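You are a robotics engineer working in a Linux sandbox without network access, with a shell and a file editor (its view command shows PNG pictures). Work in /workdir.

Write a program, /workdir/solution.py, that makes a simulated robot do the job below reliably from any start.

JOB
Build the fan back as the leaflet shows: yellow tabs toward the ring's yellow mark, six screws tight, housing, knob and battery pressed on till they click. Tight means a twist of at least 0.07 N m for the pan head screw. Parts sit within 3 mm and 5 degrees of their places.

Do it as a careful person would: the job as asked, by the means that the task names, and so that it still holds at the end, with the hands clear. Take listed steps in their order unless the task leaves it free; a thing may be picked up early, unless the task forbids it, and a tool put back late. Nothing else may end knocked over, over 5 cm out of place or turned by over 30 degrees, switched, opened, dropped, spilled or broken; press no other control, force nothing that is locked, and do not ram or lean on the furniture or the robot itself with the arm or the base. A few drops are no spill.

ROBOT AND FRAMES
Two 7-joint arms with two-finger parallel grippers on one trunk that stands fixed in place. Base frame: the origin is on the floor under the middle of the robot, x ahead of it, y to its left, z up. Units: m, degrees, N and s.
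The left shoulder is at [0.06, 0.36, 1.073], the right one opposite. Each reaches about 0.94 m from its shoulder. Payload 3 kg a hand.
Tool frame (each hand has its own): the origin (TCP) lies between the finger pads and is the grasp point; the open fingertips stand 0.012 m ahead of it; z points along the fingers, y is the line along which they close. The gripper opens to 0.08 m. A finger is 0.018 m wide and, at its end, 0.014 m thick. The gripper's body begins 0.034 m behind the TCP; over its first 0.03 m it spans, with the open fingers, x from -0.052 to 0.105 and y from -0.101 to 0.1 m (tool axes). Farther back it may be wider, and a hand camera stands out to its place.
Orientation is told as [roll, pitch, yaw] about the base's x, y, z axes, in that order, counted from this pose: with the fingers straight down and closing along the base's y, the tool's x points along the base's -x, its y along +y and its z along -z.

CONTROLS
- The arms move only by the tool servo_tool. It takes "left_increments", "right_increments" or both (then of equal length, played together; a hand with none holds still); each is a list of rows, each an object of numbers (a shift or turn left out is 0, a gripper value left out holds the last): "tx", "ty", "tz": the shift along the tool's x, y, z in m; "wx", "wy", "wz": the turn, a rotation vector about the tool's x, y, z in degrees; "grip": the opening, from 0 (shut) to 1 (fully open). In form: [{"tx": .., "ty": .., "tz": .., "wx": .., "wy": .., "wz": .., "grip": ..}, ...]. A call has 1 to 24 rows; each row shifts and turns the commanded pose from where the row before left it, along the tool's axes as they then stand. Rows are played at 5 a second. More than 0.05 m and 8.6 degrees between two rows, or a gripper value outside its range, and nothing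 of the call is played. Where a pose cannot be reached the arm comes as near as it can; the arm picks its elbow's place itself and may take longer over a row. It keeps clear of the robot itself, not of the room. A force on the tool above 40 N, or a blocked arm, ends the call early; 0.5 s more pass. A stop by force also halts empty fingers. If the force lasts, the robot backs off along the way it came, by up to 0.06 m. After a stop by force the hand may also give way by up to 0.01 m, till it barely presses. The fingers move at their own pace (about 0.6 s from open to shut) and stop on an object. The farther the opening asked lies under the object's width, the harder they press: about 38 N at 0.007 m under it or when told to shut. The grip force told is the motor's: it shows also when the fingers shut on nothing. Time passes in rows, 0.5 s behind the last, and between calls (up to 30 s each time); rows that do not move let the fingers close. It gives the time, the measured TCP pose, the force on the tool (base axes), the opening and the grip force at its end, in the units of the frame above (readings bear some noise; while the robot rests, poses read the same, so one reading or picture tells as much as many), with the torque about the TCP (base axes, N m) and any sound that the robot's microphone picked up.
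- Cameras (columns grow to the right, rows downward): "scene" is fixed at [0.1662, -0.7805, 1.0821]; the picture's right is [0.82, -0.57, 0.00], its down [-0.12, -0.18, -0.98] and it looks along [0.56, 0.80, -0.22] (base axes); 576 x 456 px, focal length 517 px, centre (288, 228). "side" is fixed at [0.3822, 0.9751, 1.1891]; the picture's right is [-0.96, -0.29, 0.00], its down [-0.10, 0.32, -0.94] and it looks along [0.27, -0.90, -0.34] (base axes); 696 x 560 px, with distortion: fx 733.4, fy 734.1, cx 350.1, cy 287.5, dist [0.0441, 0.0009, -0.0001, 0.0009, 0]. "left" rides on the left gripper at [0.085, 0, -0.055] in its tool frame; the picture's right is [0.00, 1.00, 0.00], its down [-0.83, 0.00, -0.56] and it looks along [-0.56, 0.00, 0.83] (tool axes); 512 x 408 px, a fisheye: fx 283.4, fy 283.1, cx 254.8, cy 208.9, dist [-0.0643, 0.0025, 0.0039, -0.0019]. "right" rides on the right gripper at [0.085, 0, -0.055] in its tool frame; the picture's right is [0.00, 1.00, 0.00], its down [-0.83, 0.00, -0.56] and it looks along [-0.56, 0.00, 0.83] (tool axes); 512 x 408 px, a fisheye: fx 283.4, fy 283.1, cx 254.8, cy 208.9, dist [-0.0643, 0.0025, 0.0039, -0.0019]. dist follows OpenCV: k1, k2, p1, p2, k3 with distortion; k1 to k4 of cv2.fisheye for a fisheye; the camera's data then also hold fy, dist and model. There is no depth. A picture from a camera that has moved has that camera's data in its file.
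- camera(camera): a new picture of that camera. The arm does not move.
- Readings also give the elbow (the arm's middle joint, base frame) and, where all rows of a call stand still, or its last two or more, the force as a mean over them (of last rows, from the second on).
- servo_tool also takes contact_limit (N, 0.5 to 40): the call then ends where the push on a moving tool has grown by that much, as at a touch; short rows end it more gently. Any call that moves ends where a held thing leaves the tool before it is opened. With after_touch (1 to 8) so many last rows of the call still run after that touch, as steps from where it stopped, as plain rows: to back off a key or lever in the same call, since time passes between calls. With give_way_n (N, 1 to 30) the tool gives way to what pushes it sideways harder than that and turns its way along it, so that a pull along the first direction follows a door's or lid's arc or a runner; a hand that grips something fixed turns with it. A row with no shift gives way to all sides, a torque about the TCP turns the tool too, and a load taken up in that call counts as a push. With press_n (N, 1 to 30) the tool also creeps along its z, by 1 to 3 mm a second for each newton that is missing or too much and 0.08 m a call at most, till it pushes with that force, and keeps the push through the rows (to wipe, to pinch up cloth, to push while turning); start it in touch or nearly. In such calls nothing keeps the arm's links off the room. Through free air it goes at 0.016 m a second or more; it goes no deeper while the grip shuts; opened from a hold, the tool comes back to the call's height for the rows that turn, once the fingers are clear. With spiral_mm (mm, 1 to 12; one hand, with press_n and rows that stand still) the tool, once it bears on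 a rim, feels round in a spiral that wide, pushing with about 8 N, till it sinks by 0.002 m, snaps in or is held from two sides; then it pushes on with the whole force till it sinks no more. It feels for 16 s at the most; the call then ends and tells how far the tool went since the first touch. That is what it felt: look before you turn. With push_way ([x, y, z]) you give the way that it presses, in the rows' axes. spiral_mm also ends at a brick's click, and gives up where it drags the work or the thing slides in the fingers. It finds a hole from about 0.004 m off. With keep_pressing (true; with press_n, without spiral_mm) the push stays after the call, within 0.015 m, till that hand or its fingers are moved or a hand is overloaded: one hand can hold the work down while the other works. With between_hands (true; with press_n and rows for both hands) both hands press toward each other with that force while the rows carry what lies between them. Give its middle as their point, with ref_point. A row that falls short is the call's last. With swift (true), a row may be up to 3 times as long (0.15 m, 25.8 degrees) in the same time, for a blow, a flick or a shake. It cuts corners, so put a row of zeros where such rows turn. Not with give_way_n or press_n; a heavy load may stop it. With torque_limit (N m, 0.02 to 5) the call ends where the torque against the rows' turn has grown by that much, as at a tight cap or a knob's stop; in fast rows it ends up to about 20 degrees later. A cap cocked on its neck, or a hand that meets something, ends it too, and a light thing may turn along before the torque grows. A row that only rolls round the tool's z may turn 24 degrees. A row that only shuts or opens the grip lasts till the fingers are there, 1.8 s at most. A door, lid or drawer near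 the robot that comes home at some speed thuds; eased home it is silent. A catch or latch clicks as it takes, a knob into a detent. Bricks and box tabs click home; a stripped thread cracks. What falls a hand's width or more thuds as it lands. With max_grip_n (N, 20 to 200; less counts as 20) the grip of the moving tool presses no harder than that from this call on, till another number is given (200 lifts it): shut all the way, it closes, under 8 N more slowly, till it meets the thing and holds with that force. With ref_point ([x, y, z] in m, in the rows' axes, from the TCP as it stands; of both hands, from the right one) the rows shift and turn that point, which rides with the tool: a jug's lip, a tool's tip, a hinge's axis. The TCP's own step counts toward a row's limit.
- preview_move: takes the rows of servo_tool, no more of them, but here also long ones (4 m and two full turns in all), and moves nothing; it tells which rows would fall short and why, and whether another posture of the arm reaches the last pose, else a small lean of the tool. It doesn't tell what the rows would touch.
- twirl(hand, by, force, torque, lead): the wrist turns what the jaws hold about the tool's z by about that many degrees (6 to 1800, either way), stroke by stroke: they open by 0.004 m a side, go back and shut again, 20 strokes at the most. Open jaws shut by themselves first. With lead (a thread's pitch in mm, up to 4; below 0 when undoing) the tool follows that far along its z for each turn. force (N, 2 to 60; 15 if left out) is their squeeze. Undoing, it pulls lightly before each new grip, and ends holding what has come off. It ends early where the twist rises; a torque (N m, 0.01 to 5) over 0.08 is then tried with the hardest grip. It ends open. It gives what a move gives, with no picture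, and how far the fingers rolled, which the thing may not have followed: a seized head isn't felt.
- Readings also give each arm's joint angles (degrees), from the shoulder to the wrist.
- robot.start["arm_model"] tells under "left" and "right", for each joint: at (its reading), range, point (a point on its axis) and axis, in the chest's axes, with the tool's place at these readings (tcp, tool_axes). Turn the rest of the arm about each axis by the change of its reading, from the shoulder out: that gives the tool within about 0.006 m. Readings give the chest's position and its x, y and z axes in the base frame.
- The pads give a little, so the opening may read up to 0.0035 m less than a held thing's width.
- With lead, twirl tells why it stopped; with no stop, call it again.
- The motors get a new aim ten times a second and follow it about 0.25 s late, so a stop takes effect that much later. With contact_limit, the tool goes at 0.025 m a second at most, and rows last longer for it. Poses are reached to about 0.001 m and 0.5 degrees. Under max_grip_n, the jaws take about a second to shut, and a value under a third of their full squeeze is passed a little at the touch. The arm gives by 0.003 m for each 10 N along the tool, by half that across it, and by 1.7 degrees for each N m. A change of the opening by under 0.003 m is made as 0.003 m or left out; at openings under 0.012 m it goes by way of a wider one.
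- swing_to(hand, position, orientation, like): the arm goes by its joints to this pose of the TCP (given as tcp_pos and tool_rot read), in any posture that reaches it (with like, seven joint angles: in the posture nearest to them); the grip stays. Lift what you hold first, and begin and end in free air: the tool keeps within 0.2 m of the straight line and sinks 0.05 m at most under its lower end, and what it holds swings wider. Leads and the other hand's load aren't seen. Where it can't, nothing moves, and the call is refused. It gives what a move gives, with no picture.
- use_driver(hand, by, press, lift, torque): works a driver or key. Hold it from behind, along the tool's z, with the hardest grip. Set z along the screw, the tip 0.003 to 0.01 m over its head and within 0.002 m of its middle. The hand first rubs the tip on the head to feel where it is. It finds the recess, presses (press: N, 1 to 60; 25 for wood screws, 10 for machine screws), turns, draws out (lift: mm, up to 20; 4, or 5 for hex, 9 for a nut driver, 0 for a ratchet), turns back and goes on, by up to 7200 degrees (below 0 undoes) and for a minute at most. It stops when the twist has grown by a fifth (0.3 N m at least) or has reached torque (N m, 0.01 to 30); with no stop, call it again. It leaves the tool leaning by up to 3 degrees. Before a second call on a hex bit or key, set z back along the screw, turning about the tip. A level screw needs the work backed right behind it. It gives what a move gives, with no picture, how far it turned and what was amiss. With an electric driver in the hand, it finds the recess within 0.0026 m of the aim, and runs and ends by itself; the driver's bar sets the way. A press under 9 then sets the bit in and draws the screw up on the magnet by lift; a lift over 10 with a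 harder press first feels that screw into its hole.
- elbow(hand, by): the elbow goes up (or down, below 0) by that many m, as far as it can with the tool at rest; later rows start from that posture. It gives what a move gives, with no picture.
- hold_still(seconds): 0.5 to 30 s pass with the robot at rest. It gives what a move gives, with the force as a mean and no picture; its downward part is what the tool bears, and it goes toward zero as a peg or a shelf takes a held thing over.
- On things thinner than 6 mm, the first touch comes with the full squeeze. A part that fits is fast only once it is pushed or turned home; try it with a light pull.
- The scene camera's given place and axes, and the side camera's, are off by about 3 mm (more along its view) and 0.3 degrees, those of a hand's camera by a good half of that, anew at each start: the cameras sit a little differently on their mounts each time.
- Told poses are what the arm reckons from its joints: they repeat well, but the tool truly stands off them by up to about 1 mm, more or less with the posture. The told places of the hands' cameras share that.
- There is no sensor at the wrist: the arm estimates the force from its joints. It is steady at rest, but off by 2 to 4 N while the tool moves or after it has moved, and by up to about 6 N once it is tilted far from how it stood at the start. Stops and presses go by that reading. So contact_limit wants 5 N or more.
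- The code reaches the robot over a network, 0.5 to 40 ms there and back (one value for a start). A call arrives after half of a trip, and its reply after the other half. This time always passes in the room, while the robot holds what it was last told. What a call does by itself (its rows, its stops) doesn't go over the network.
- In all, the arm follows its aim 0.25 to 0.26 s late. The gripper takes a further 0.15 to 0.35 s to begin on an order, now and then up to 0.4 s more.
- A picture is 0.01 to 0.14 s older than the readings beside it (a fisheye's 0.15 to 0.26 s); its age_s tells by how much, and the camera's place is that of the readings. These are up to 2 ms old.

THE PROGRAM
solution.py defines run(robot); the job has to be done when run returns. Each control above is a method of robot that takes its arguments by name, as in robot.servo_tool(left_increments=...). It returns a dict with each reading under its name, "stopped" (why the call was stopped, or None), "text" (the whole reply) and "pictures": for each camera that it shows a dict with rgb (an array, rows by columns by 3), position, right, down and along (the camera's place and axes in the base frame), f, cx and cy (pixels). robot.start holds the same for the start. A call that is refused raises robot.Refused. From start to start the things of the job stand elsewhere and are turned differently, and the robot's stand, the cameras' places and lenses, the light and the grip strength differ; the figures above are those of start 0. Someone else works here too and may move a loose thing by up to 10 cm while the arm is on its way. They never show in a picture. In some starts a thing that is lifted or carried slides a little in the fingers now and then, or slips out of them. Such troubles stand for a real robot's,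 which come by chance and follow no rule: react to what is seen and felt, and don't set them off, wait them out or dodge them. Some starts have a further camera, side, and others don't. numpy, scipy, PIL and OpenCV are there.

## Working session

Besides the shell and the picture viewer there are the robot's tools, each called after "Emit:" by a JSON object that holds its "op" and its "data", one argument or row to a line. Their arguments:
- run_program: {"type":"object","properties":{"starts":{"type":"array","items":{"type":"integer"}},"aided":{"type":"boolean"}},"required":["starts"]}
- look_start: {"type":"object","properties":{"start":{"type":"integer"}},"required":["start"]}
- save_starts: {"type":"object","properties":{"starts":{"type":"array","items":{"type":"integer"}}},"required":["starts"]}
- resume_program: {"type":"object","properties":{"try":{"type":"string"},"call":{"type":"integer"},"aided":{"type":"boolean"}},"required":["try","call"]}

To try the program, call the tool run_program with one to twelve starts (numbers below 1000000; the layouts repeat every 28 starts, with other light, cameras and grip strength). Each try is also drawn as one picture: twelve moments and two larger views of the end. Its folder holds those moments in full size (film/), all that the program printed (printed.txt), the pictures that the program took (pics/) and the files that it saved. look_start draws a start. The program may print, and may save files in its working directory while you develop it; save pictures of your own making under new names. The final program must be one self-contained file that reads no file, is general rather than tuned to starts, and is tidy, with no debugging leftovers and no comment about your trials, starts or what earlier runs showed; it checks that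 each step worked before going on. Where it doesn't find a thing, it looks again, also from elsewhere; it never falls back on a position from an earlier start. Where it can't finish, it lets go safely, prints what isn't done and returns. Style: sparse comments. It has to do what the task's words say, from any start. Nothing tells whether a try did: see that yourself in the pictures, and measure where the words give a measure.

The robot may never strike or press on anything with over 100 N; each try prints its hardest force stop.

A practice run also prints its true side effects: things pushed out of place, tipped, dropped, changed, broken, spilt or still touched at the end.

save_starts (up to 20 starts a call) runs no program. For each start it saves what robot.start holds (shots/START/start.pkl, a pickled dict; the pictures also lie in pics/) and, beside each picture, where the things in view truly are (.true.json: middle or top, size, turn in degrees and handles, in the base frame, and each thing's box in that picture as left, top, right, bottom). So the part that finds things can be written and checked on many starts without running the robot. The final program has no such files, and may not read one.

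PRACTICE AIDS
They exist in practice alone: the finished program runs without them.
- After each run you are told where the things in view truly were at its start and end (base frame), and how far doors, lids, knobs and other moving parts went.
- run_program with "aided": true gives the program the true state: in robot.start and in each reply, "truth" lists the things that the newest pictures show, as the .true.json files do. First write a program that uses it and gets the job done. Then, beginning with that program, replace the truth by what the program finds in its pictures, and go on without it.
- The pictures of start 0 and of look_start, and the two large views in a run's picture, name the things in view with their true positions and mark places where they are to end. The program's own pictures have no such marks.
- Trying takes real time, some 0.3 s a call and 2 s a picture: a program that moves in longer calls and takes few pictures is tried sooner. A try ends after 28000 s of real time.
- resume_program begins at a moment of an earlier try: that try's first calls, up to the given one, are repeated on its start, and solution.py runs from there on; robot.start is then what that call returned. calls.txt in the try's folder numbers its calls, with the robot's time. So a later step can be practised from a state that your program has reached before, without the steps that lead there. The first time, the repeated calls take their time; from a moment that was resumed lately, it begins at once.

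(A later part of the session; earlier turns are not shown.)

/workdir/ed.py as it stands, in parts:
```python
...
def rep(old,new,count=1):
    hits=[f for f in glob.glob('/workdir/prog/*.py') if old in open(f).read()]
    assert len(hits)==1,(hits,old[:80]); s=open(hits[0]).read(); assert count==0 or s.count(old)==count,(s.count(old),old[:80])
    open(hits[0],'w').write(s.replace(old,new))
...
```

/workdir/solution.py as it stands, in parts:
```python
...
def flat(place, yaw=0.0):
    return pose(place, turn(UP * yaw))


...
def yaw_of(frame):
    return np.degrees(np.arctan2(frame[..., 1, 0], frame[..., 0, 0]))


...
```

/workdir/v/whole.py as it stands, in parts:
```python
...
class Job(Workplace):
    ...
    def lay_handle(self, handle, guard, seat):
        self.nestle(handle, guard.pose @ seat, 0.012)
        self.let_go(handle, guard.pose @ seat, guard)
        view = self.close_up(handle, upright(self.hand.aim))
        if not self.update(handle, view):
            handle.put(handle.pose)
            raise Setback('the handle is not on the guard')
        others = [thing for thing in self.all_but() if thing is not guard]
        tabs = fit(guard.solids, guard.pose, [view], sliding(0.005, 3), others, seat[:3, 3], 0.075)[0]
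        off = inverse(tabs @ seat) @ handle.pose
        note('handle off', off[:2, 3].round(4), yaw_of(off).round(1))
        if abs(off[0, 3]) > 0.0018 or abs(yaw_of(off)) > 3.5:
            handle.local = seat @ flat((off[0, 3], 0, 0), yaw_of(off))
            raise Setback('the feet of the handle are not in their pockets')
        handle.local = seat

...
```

```bash
cd /workdir && cat prog/c_arm.py && cat prog/z_dev.py && cat ed.py && cat t61.py
```

```text
class Chain:
    """The kinematics of one arm, for many poses at once."""

    def __init__(self, model, chest):
        self.at, self.limits = np.array(model['at']), np.array(model['range']) + (1.0, -1.0)
        self.limits[3, 0] = 34
        self.axes = np.array(model['axis']) @ chest[:3, :3].T
        self.axes /= length(self.axes)[:, None]
        self.points = apply(chest, model['point'])
        self.tool = chest @ pose(model['tcp'], Rotation.from_matrix(np.array(model['tool_axes']).T).as_matrix())
        self.shoulder = self.points[1]
        self.base_sense, self.roll_sense = np.sign(self.axes[0, 2]), -np.sign(self.axes[6] @ self.tool[:3, 2])

    def bearing(self, tools):
        offset = tools[..., :3, 3] - self.shoulder
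        return np.degrees(np.arctan2(offset[..., 1], offset[..., 0]))

    def forward(self, joints):
        frame = np.tile(np.eye(4), (len(joints), 1, 1))
        axes, points = [], []
        for axis, point, angle in zip(self.axes, self.points, (joints - self.at).T):
            axes.append(frame[:, :3, :3] @ axis)
            points.append(apply(frame, point))
            step = np.tile(np.eye(4), (len(joints), 1, 1))
            step[:, :3, :3] = turn(np.outer(angle, axis))
            step[:, :3, 3] = point - step[:, :3, :3] @ point
            frame = frame @ step
        return frame @ self.tool, np.stack(axes, 1), np.stack(points, 1)

    def solve(self, tools, spare=3, near=None):
        """Joint angles, near the given ones or else with the elbow on top, and whether they reach the poses."""
        low, high = self.limits[:, 0] + spare, self.limits[:, 1] - spare
        bearing, middle = self.bearing(tools), self.limits[6].mean()
        joints = np.tile([0.0, 20.0, 0.0, 100.0, 0.0, 60.0, 0.0], (len(tools), 1))
        joints[:, 0] = bearing * self.base_sense
        joints[:, 6] = middle + wrap((tool_angles(tools)[:, 2] - bearing) * self.roll_sense - middle)
        if near is not None:
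            joints[:] = near
        free = np.tile([1.0, 1, near is not None, 1, 1, 1, 1], (len(tools), 1))
        for count in range(28):
            reached, axes, points = self.forward(joints)
            twist = Rotation.from_matrix(tools[:, :3, :3] @ np.swapaxes(reached[:, :3, :3], 1, 2)).as_rotvec()
            error = np.hstack([tools[:, :3, 3] - reached[:, :3, 3], twist * 0.3])
            if length(error).max() < 1e-4:
                break
            rates = np.concatenate([np.cross(axes, reached[:, None, :3, 3] - points), axes * 0.3], 2) * free[..., None]
            gram = np.swapaxes(rates, 1, 2) @ rates + np.eye(6) * (2e-5 + 0.05 * length(error) ** 2)[:, None, None]
            step = np.degrees((rates @ np.linalg.solve(gram, error[..., None]))[..., 0])
            wanted = joints + step / np.maximum(1, np.abs(step).max(1) / 25)[:, None]
            joints = np.clip(wanted, low, high)
            if count >= 10:
                free = ((joints > low) & (joints < high)).astype(float)
        return joints, (length(error) < 5e-4) & (np.abs(joints[:, 2]) < 40)

    def strain(self, joints):
        room = np.minimum(joints - self.limits[:, 0], self.limits[:, 1] - joints)
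        return np.sum(np.maximum(1 - room / (16, 16, 16, 26, 16, 16, 16), 0) ** 2, 1) * 2.5 + (joints[:, 2] / 30) ** 2

    def underside(self, joints):
        """Points under the wrist and the forearm."""
        _, axes, points = self.forward(joints)
        wrist, elbow, across = points[:, 5], points[:, 3], axes[:, 5]
        centres = np.stack([wrist + (elbow - wrist) * along + across * side
                            for along in (0, .15, .3, .5, .7) for side in (-.075, 0, .075)], 1)
        ball = np.array([v / length(v) for v in np.array(list(product((-1, 0, 1), (-1, 0, 1), (-1, 0)))) if v.any()])
        return (centres[:, :, None] + ball * 0.056).reshape(len(joints), -1, 3)


class Hand:
    """One arm with its gripper. `aim` is the pose that it was last told to take."""
    GIVE = 0.0003  # m per N

    def __init__(self, link, side):
        self.link, self.side = link, side
        start = link.reply
        self.chain = Chain(start['arm_model'][side], pose(start['chest position'], np.array(start['chest axes']).T))
        self.aim = self.pose
        self.lens_shift, self.grasp, self.misses = np.zeros(3), None, []

    def reading(self, name):
        return np.array(self.link.reply[f'{self.side}_{name}'], float)

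    @property
    def pose(self):
        roll, pitch, yaw = self.reading('tool_rot')
        return pose(self.reading('tcp_pos'), tool_axes(yaw, pitch, roll))

    @property
    def width(self):
        return float(self.reading('width'))

    @staticmethod
    def rows(start, end, pace=0.045):
        spin = Rotation.from_matrix(start[:3, :3].T @ end[:3, :3]).as_rotvec(degrees=True)
        count = int(max(1, np.ceil(apart(start, end) / pace), np.ceil(length(spin) / 8.4)))
        shifts = [(end - start)[:3, 3] / count @ start[:3, :3] @ turn(spin * i / count) for i in range(count)]
        return [dict(zip(('tx', 'ty', 'tz', 'wx', 'wy', 'wz'), map(float, [*shift, *spin / count])))
                for shift in shifts]

    def play(self, rows, **options):
        for first in range(0, len(rows), 24):
            reply = self.link.call('servo_tool', **{f'{self.side}_increments': rows[first:first + 24]}, **options)
            why = reply['stopped'] or ''
            if 'out of reach' in reply['text']:
                self.aim = self.pose
                raise NoRoom(f'the {self.side} arm fell short')
            if 'left the tool' in why or 'blocked' in why or why and not options:
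                self.aim = self.pose
                raise Setback(why)
            if why:
                break
        return reply

    def follow(self, *poses, pace=0.03):
        rows = [row for start, end in pairwise((self.aim, *poses)) if not np.allclose(start, end)
                for row in self.rows(start, end, pace)]
        self.aim = poses[-1]
        if rows:
            self.play(rows)

    def swing(self, tool, joints):
        """Goes by short strides, since the robot may choose a way of its own for a long one."""
        start = self.reading('joint angles')
        postures = np.linspace(start, joints, int(np.abs(joints - start).max() / 35) + 2)[1:]
        for aim, posture in zip([*self.chain.forward(postures)[0][:-1], tool], postures):
            note('swinging', posture)
            try:
                reply = self.link.call('swing_to', hand=self.side, position=aim[:3, 3].tolist(),
                                       orientation=tool_angles(aim).tolist(), like=posture.tolist())
            except Refusal:
                note('refused', sys.exc_info()[1], self.reading('joint angles').round(), posture.round(), joints.round())
                self.follow(aim)
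                continue
            note('swung', aim, posture)
            self.aim = aim
            if reply['stopped'] or apart(self.pose, aim) > 0.01:
                self.aim = self.pose
                raise Setback(reply['stopped']) if reply['stopped'] else NoRoom(f'the {self.side} arm fell short')

    def lift(self, by, pace=0.015):
        self.follow(shifted(self.aim, UP * by), pace=pace)

    def settle(self, points):
        """Corrects the hand until those points of the tool stand where they were told to."""
        for _ in range(3):
            if length(apply(self.aim, points) - apply(self.pose, points)).max() < 0.0007:
                break
            self.play([{key: 0.8 * value for key, value in row.items()} for row in self.rows(self.pose, self.aim)])

    def slide(self, end, pace, force):
        """Goes gently to the pose; tells whether something stopped the hand first."""
        rows, self.aim = self.rows(self.aim, end, pace), end
        return self.play(rows, contact_limit=force)['stopped'] is not None

    def probe(self, height, pace=0.003, force=6):
        """Goes down or up until the TCP is at that height; tells whether something stopped it first."""
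        touched = self.slide(at_height(self.aim, height), pace, force)
        if touched:
            self.aim = at_height(self.aim, self.pose[2, 3])
        return touched

    def press(self, force, rows=5, **options):
        reply = self.play([{'tz': 0.0}] * rows, press_n=force, push_way=(-self.aim[2, :3]).tolist(), **options)
        self.aim = self.pose if reply['stopped'] else at_height(self.aim, self.pose[2, 3] - force * self.GIVE)
        return reply

    def ease(self):
        self.follow(at_height(self.aim, self.pose[2, 3]), pace=0.003)

    def grip(self, opening):
        self.play([{'grip': float(np.clip(opening / 0.08, 0, 1))}])

    def open_wide(self):
        if self.width < 0.078:
            self.grip(0.08)

    def picture(self):
        self.play([{'tz': 0.0}])
        picture = self.link.call('camera', camera=self.side)['pictures'][self.side]
        return View(picture, self.width, self.lens_shift)


class Link:
    """The robot, its newest readings, and what it has heard."""

    def __init__(self, robot):
        self.robot, self.reply, self.sounds = robot, dict(robot.start), ''

    def call(self, name, **arguments):
        try:
            reply = getattr(self.robot, name)(**arguments)
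        except self.robot.Refused as refusal:
            raise Refusal(f'{name} was refused: {refusal}') from refusal
        self.reply.update(reply)
        self.sounds += ' '.join(line for line in reply['text'].splitlines() if 'heard' in line)
        return reply


import pickle, base64, zlib, sys, traceback, time
DEV = {'job': None, 'log': open('log.txt', 'w'), 'views': [], 'states': [], 'events': [], 'calls': 0, 'truth': {}}
NAMES = {'control housing': 'housing', 'domed wire guard': 'guard', 'electric cross screwdriver': 'driver', 'pan head screw': 'screw', 'ribbed speed knob': 'knob', 'short carry handle': 'handle', 'small battery': 'battery', 'rim ring': 'ring'}
MID = {'housing': .0165, 'guard': .037, 'driver': .153, 'screw': .009, 'knob': .0085, 'handle': .023, 'battery': .022, 'ring': .016}
def mm(v): return (np.asarray(v) * 1000).round(1).tolist()
def log(*a):
    print('%d %.0f' % (DEV['calls'], DEV['job'].link.reply['clock']), *a, file=DEV['log'], flush=True)
def err(thing, frame=None):
    frame = thing.pose if frame is None else frame; T = DEV['job'].link.reply.get('truth', [])
    if thing.kind == 'driver':
        return ['tiperr %s ax %s' % (mm(np.array(t['pivot']) - frame[:3, 3]), t['axis'][:2] + [t['now']]) for t in T if t['name'].endswith('shaft')]
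    c = apply(frame, (0, 0, MID.get(thing.kind, 0))); T = [t for t in T if NAMES.get(t['name']) == thing.kind]
    if not T: return ''
    t = min(T, key=lambda t: length(t['centre'] - c))
    return 'err %s yaw %.1f tilt %s' % (mm(t['centre'] - c), 0 if thing.kind in ('screw', 'knob') else wrap(t.get('yaw', 0) - yaw_of(frame)), t.get('tilt'))
def state(J):
    ref = lambda c: None if c is None else c.side if isinstance(c, Hand) else c.kind
    return dict(things=[(t.kind, t.local, ref(t.carrier)) for t in J.all_but()], foreign=J.foreign, hand=J.hand.side,
                hands={k: (h.aim, h.lens_shift, tuple(h.grasp) if h.grasp else None) for k, h in J.hands.items()}, calls=DEV['calls'],
                sets={k: set(v) for k, v in vars(J).items() if isinstance(v, set)}, start={k: v for k, v in J.link.reply.items() if k != 'pictures'})
def restore(J, s):
    L = [Thing(k, NOWHERE if l[0, 3] == 9 else l, [] if k == 'backdrop' else None) for k, l, _ in s['things']]
    J.things = {t.kind: t for t in L if t.kind != 'screw'}; J.screws = [t for t in L if t.kind == 'screw']
    for t, (_, _, c) in zip(L, s['things']): t.carrier = {**J.hands, **J.things}.get(c)
    J.floor = plane_points(J['jig'].place, (0.45, 0.7), 0.005, BENCH); J.foreign = s['foreign']
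    J['backdrop'].solids = backdrop(J.floor, J.foreign, J['jig'].place[0] + 0.16)
    J.in_doubt = False; J.hand = J.hands[s['hand']]; vars(J).update({k: set(v) for k, v in s['sets'].items()})
    for k, (a, l, g) in s['hands'].items(): h = J.hands[k]; h.aim, h.lens_shift, h.grasp = a, l, g and Grasp(*g)
def note(what, *a):
    J = DEV['job']; h = J.hand
    if what == 'step':
        log('STEP', *a); DEV['states'].append({**state(J), 'step': a})
        if a[0] == STOP: raise KeyboardInterrupt
    elif what == 'plan': log(' plan', attitude(a[0].kind, a[0].pose), mm(a[0].place), a[1].hand and a[1].hand.side, '%.1f' % a[1].cost, 'direct' if a[2] else 'detour', a[1].hand and tool_angles(a[0].pose @ a[1].grasp.before).round())
    elif what == 'update':
        log('  see', a[0].kind, 'v%d' % a[1].number, '%.2f' % a[3], *([] if a[2] is None else [mm(a[2][:3, 3] - a[0].place), '%.1f' % wrap(yaw_of(a[2]) - yaw_of(a[0].pose)), err(a[0], a[2])]), DEV.pop('fit', ''))
        DEV['events'].append(dict(what=what, index=(J.all_but() + [a[0]]).index(a[0]), view=a[1].number, frame=a[2], score=a[3], **state(J)))
    elif what == 'picture': DEV['events'].append(dict(what=a[0], view=a[1].number, **state(J))); log('  picture', a[0], a[1].number)
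    elif what == 'gripped': log('  gripped w %.1f' % (h.width * 1000), 'z %.1f' % ((h.pose - a[0].pose @ a[1].before)[2, 3] * 1000), err(a[0], h.pose @ inverse(a[1].after)))
    elif what in ('brought', 'sunk', 'felt', 'driven'):
        log('  ' + what, mm(a[0].place - a[1][:3, 3]), 'F', h.reading('contact_force').round().tolist(), h.reading('wrist_torque').round(2).tolist() if what == 'driven' else '', 'w %.1f' % (h.width * 1000), err(a[0]), tool_angles(h.pose).round() if what == 'brought' else '')
    elif what == 'held':
        log('  held', a[0].kind, 'v%d %.2f' % (a[1].number, a[3]), 'moved', mm(a[4]), mm(a[2][:3, 3] - a[0].place), '%.1f' % angle_between(a[2], a[0].pose), err(a[0], a[2]))
        DEV['events'].append(dict(what=what, index=J.all_but().index(a[0]), view=a[1].number, frame=a[2], score=a[3], **state(J)))
    elif what == 'fallen': DEV.setdefault('fallen', []).append((round(float(a[4]), 2), attitude(a[0], a[1])[:3], round(float(a[2]), 2)))
    elif what == 'examined': log('  examined', attitude(a[0].kind, a[1]), 'v%d' % (len(DEV['views']) - 3), mm(a[1][:3, 3]), 'tilt %.0f' % np.degrees(np.arccos(np.clip(a[1][2, 2], -1, 1))), err(a[0], a[1]), sorted(DEV.pop('fallen', []), reverse=True)[:3])
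    elif what == 'swinging': DEV['swing'] = J.link.reply['clock'], np.abs(h.reading('joint angles') - a[0]).max()
    elif what == 'swung':
        t = J.link.reply['clock'] - DEV['swing'][0] - DEV['think']
        if t > 2.0 + DEV['swing'][1] / 40: log('  slow swing %.1f s for %.0f' % (t, DEV['swing'][1]))
        d = h.reading('joint angles') - a[1]
        if np.abs(d).max() > 6 or apart(h.pose, a[0]) > .003: log('  swung off', d.round(), mm(apart(h.pose, a[0])))
    elif what == 'route':
        if len(a[0]) > 2: log('  route via', len(a[0]) - 2)
    elif what == 'screws': log('  screws', [(round(float(s), 2), *([] if f is None else [attitude('screw', f)[0], *(apply(f, (0, 0, .009))[:2] * 1000).round().astype(int).tolist()])) for f, s in a[0]])
    elif what == 'screw fit': DEV['fit'] = [float(x) for x in a[0]]
    else: log(' ', what, *[np.round(x, 1).tolist() if what == 'reach' else x for x in a])
_call, _picture, _init, _run, _print = Link.call, Hand.picture, Job.__init__, run, print
def call(self, name, **k):
    DEV['calls'] += 1; DEV['think'] = time.process_time() - DEV.get('cpu', 0); r = _call(self, name, **k); DEV['cpu'] = time.process_time()
    for t in r.get('truth', []): DEV['truth'][t['name']] = t
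    x = [l for l in r['text'].split('\n') if 'heard' in l or 'reach' in l or 'stopped' in l and 'as much as was asked' not in l]
    if x: log('   !', ' / '.join(x).replace('; the commanded pose is now the measured one', '')[:170])
    return r
def picture(self):
    v = _picture(self); v.number = len(DEV['views'])
    DEV['views'].append(dict(pictures={self.side: self.link.reply['pictures'][self.side]}, opening=v.opening, shift=self.lens_shift, truth=self.link.reply.get('truth', [])))
    return v
def init(self, robot):
    s = RESUME and pickle.loads(zlib.decompress(base64.b64decode(RESUME)))
    if s: robot.start.update({**s['start'], **robot.start})
    _init(self, robot); DEV['job'] = self
    if s: restore(self, s); DEV['calls'] = s['calls']
def print(*a, **k):
    if not k:
        log('PRINT', *a); P = DEV.setdefault('prints', []); P.append(a)
        if P[-3:] == [a] * 3 and 'left the tool' not in str(a) or len(P) > 14: _print(*a); raise KeyboardInterrupt
    _print(*a, **k)
_attempt = Job.attempt
def attempt(self, step, *a):
    n = step.__name__
    if RESUME and (n in ('stand_screw_ahead', 'clear_jig') and 'guard' in self.mounted or n == 'mount' and a[0] in self.mounted or n == 'present' and a[0] is HANDLE_HOLES and 'handle' in self.mounted): return
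    return _attempt(self, step, *a)
Link.call, Hand.picture, Job.__init__, Job.attempt = call, picture, init, attempt
def run(robot):
    t = time.process_time()
    try: _run(robot)
    except KeyboardInterrupt: pass
    except Exception: print(traceback.format_exc()[-900:])
    log('END cpu %.0f' % (time.process_time() - t)); DEV['states'].append({**state(DEV['job']), 'step': ('end',)})
    pickle.dump({k: DEV[k] for k in ('states', 'events', 'truth')}, open('states.pkl', 'wb'))
    for v in DEV['views']:
        for p in v['pictures'].values(): p['rgb'] = cv2.imencode('.jpg', np.ascontiguousarray(p['rgb']), [1, 97, cv2.IMWRITE_JPEG_SAMPLING_FACTOR, cv2.IMWRITE_JPEG_SAMPLING_FACTOR_444])[1]
    pickle.dump(DEV['views'], open('views.pkl', 'wb'))
import glob
def rep(old,new,count=1):
    hits=[f for f in glob.glob('/workdir/prog/*.py') if old in open(f).read()]
    assert len(hits)==1,(hits,old[:80]); s=open(hits[0]).read(); assert count==0 or s.count(old)==count,(s.count(old),old[:80])
    open(hits[0],'w').write(s.replace(old,new))
def fn(head,new):
    """replace the def/class that starts with `head` (incl. indent)"""
    hits=[f for f in glob.glob('/workdir/prog/[a-y]*.py') if '\n'+head in open(f).read()]
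    assert len(hits)==1,(hits,head); L=open(hits[0]).read().split('\n')
    i=[k for k,l in enumerate(L) if l.startswith(head)]; assert len(i)==1,head; i=i[0]; ind=len(head)-len(head.lstrip()); j=i+1
    while j<len(L) and (not L[j].strip() or len(L[j])-len(L[j].lstrip())>ind): j+=1
    e=j
    while not L[e-1].strip(): e-=1
    L[i:(e if new else j)]=new.strip('\n').split('\n') if new else []
    open(hits[0],'w').write('\n'.join(L).rstrip('\n')+'\n')
from lib import *
R=[]
for d,l,e,o in pickle.load(open('v/posthandle.pkl','rb')):
    J=job_of(e); v=dec(o); g,h=J['guard'],J['handle']
    J.update(h,v); seat=SEATS['handle'][1]
    oth=[t for t in J.all_but() if t is not g]
    r=[]
    for start in (g.pose,h.pose@inverse(seat)):
        gf,gs=fit(g.solids,start,[v],sliding(.005,3),oth,seat[:3,3],.075)
        rel=inverse(gf@seat)@h.pose; r+=[*(rel[:2,3]*1000),yaw_of(rel),gs]
    R.append([int(d[9:]),*r])
R=np.array(R); np.set_printoptions(suppress=True,linewidth=150)
for c in (1,5,3,7): print(R[np.argsort(-np.abs(R[:,c]))[:5]].round(1))
print(R[:,4].min(),R[:,8].min(), np.sort(np.abs(R[:,6]))[-8:])
print(R[:,1].mean(),np.sort(R[:,1]).round(1))
```

```bash
cd /workdir && export OMP_NUM_THREADS=1 OPENBLAS_NUM_THREADS=1 && python3 - <<'E'
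from ed import *
rep("""        if abs(off[0, 3]) > 0.0018 or abs(yaw_of(off)) > 3.5:
            handle.local = seat @ flat((off[0, 3], 0, 0), yaw_of(off))
""","""        if not -0.0012 < off[0, 3] < 0.0029 or abs(off[1, 3]) > 0.003 or abs(yaw_of(off)) > 4:
            handle.local = seat @ flat((*off[:2, 3], 0), yaw_of(off))
""")
E
python3 build.py dev && wc -l solution.py && cat lg lgs && cat build.py
```

```text
2371 lines
2371 solution.py
#!/bin/bash
# lg RUN [fromcall [tocall]]
awk -v a=${2:-0} -v b=${3:-99999} '$1>=a && $1<=b' /workdir/runs/$1/log.txt | grep -v "  find \|  spots\|  screws \|it sank and bears" | sed -E "s/\(the readings are from after the stop\)//; s/; the commanded pose is now the measured one//; s/yaw -?0.0 //; s/tilt 0 ?//; s/\['tiperr//; s/'\]//; s/^([0-9]+) [0-9]+ +/\1 /; s/\.0?([], ])/\1/g; s/, / /g; s/ +/ /g; s/-0([] ])/0\1/g; s/\[ /[/g; s/([[ -])0\./\1./g" | cut -c1-170
#!/bin/bash
# one line per step
./lg "$@" | awk '{n=$1; $1=""; if ($2=="STEP") printf "\n%s%s", n, $0; else printf " |%s", $0}' | sed 's/ STEP//; s/  */ /g' | cut -c1-${W:-1100}; echo
"""build.py final | dev [stop=STEP] [resume=RUNDIR:CALL]"""
import sys, glob, re, pickle, base64, zlib
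src=''.join(open(f).read() for f in sorted(glob.glob('/workdir/prog/[a-y]_*.py')))
o=dict(a.split('=') for a in sys.argv[2:])
if sys.argv[1]=='final':
    src=''.join(l for l in src.splitlines(True) if not l.lstrip().startswith('note('))
else:
    res=None
    if 'resume' in o:
        d,c=o['resume'].split(':'); s=[s for s in pickle.load(open(glob.glob(f'/workdir/runs/{d}/states.pkl')[0],'rb'))['states'] if s['calls']==int(c)][0]
        res=base64.b64encode(zlib.compress(pickle.dumps(s))).decode()
    src+=f'\nSTOP={o.get("stop")!r}\nRESUME={res!r}\n'+open('/workdir/prog/z_dev.py').read()
if 'exp' in o: src+=open('/workdir/exp/'+o['exp']+'.py').read()
compile(src,'s','exec'); open('/workdir/solution.py','w').write(src); print(len(src.splitlines()),'lines')
```

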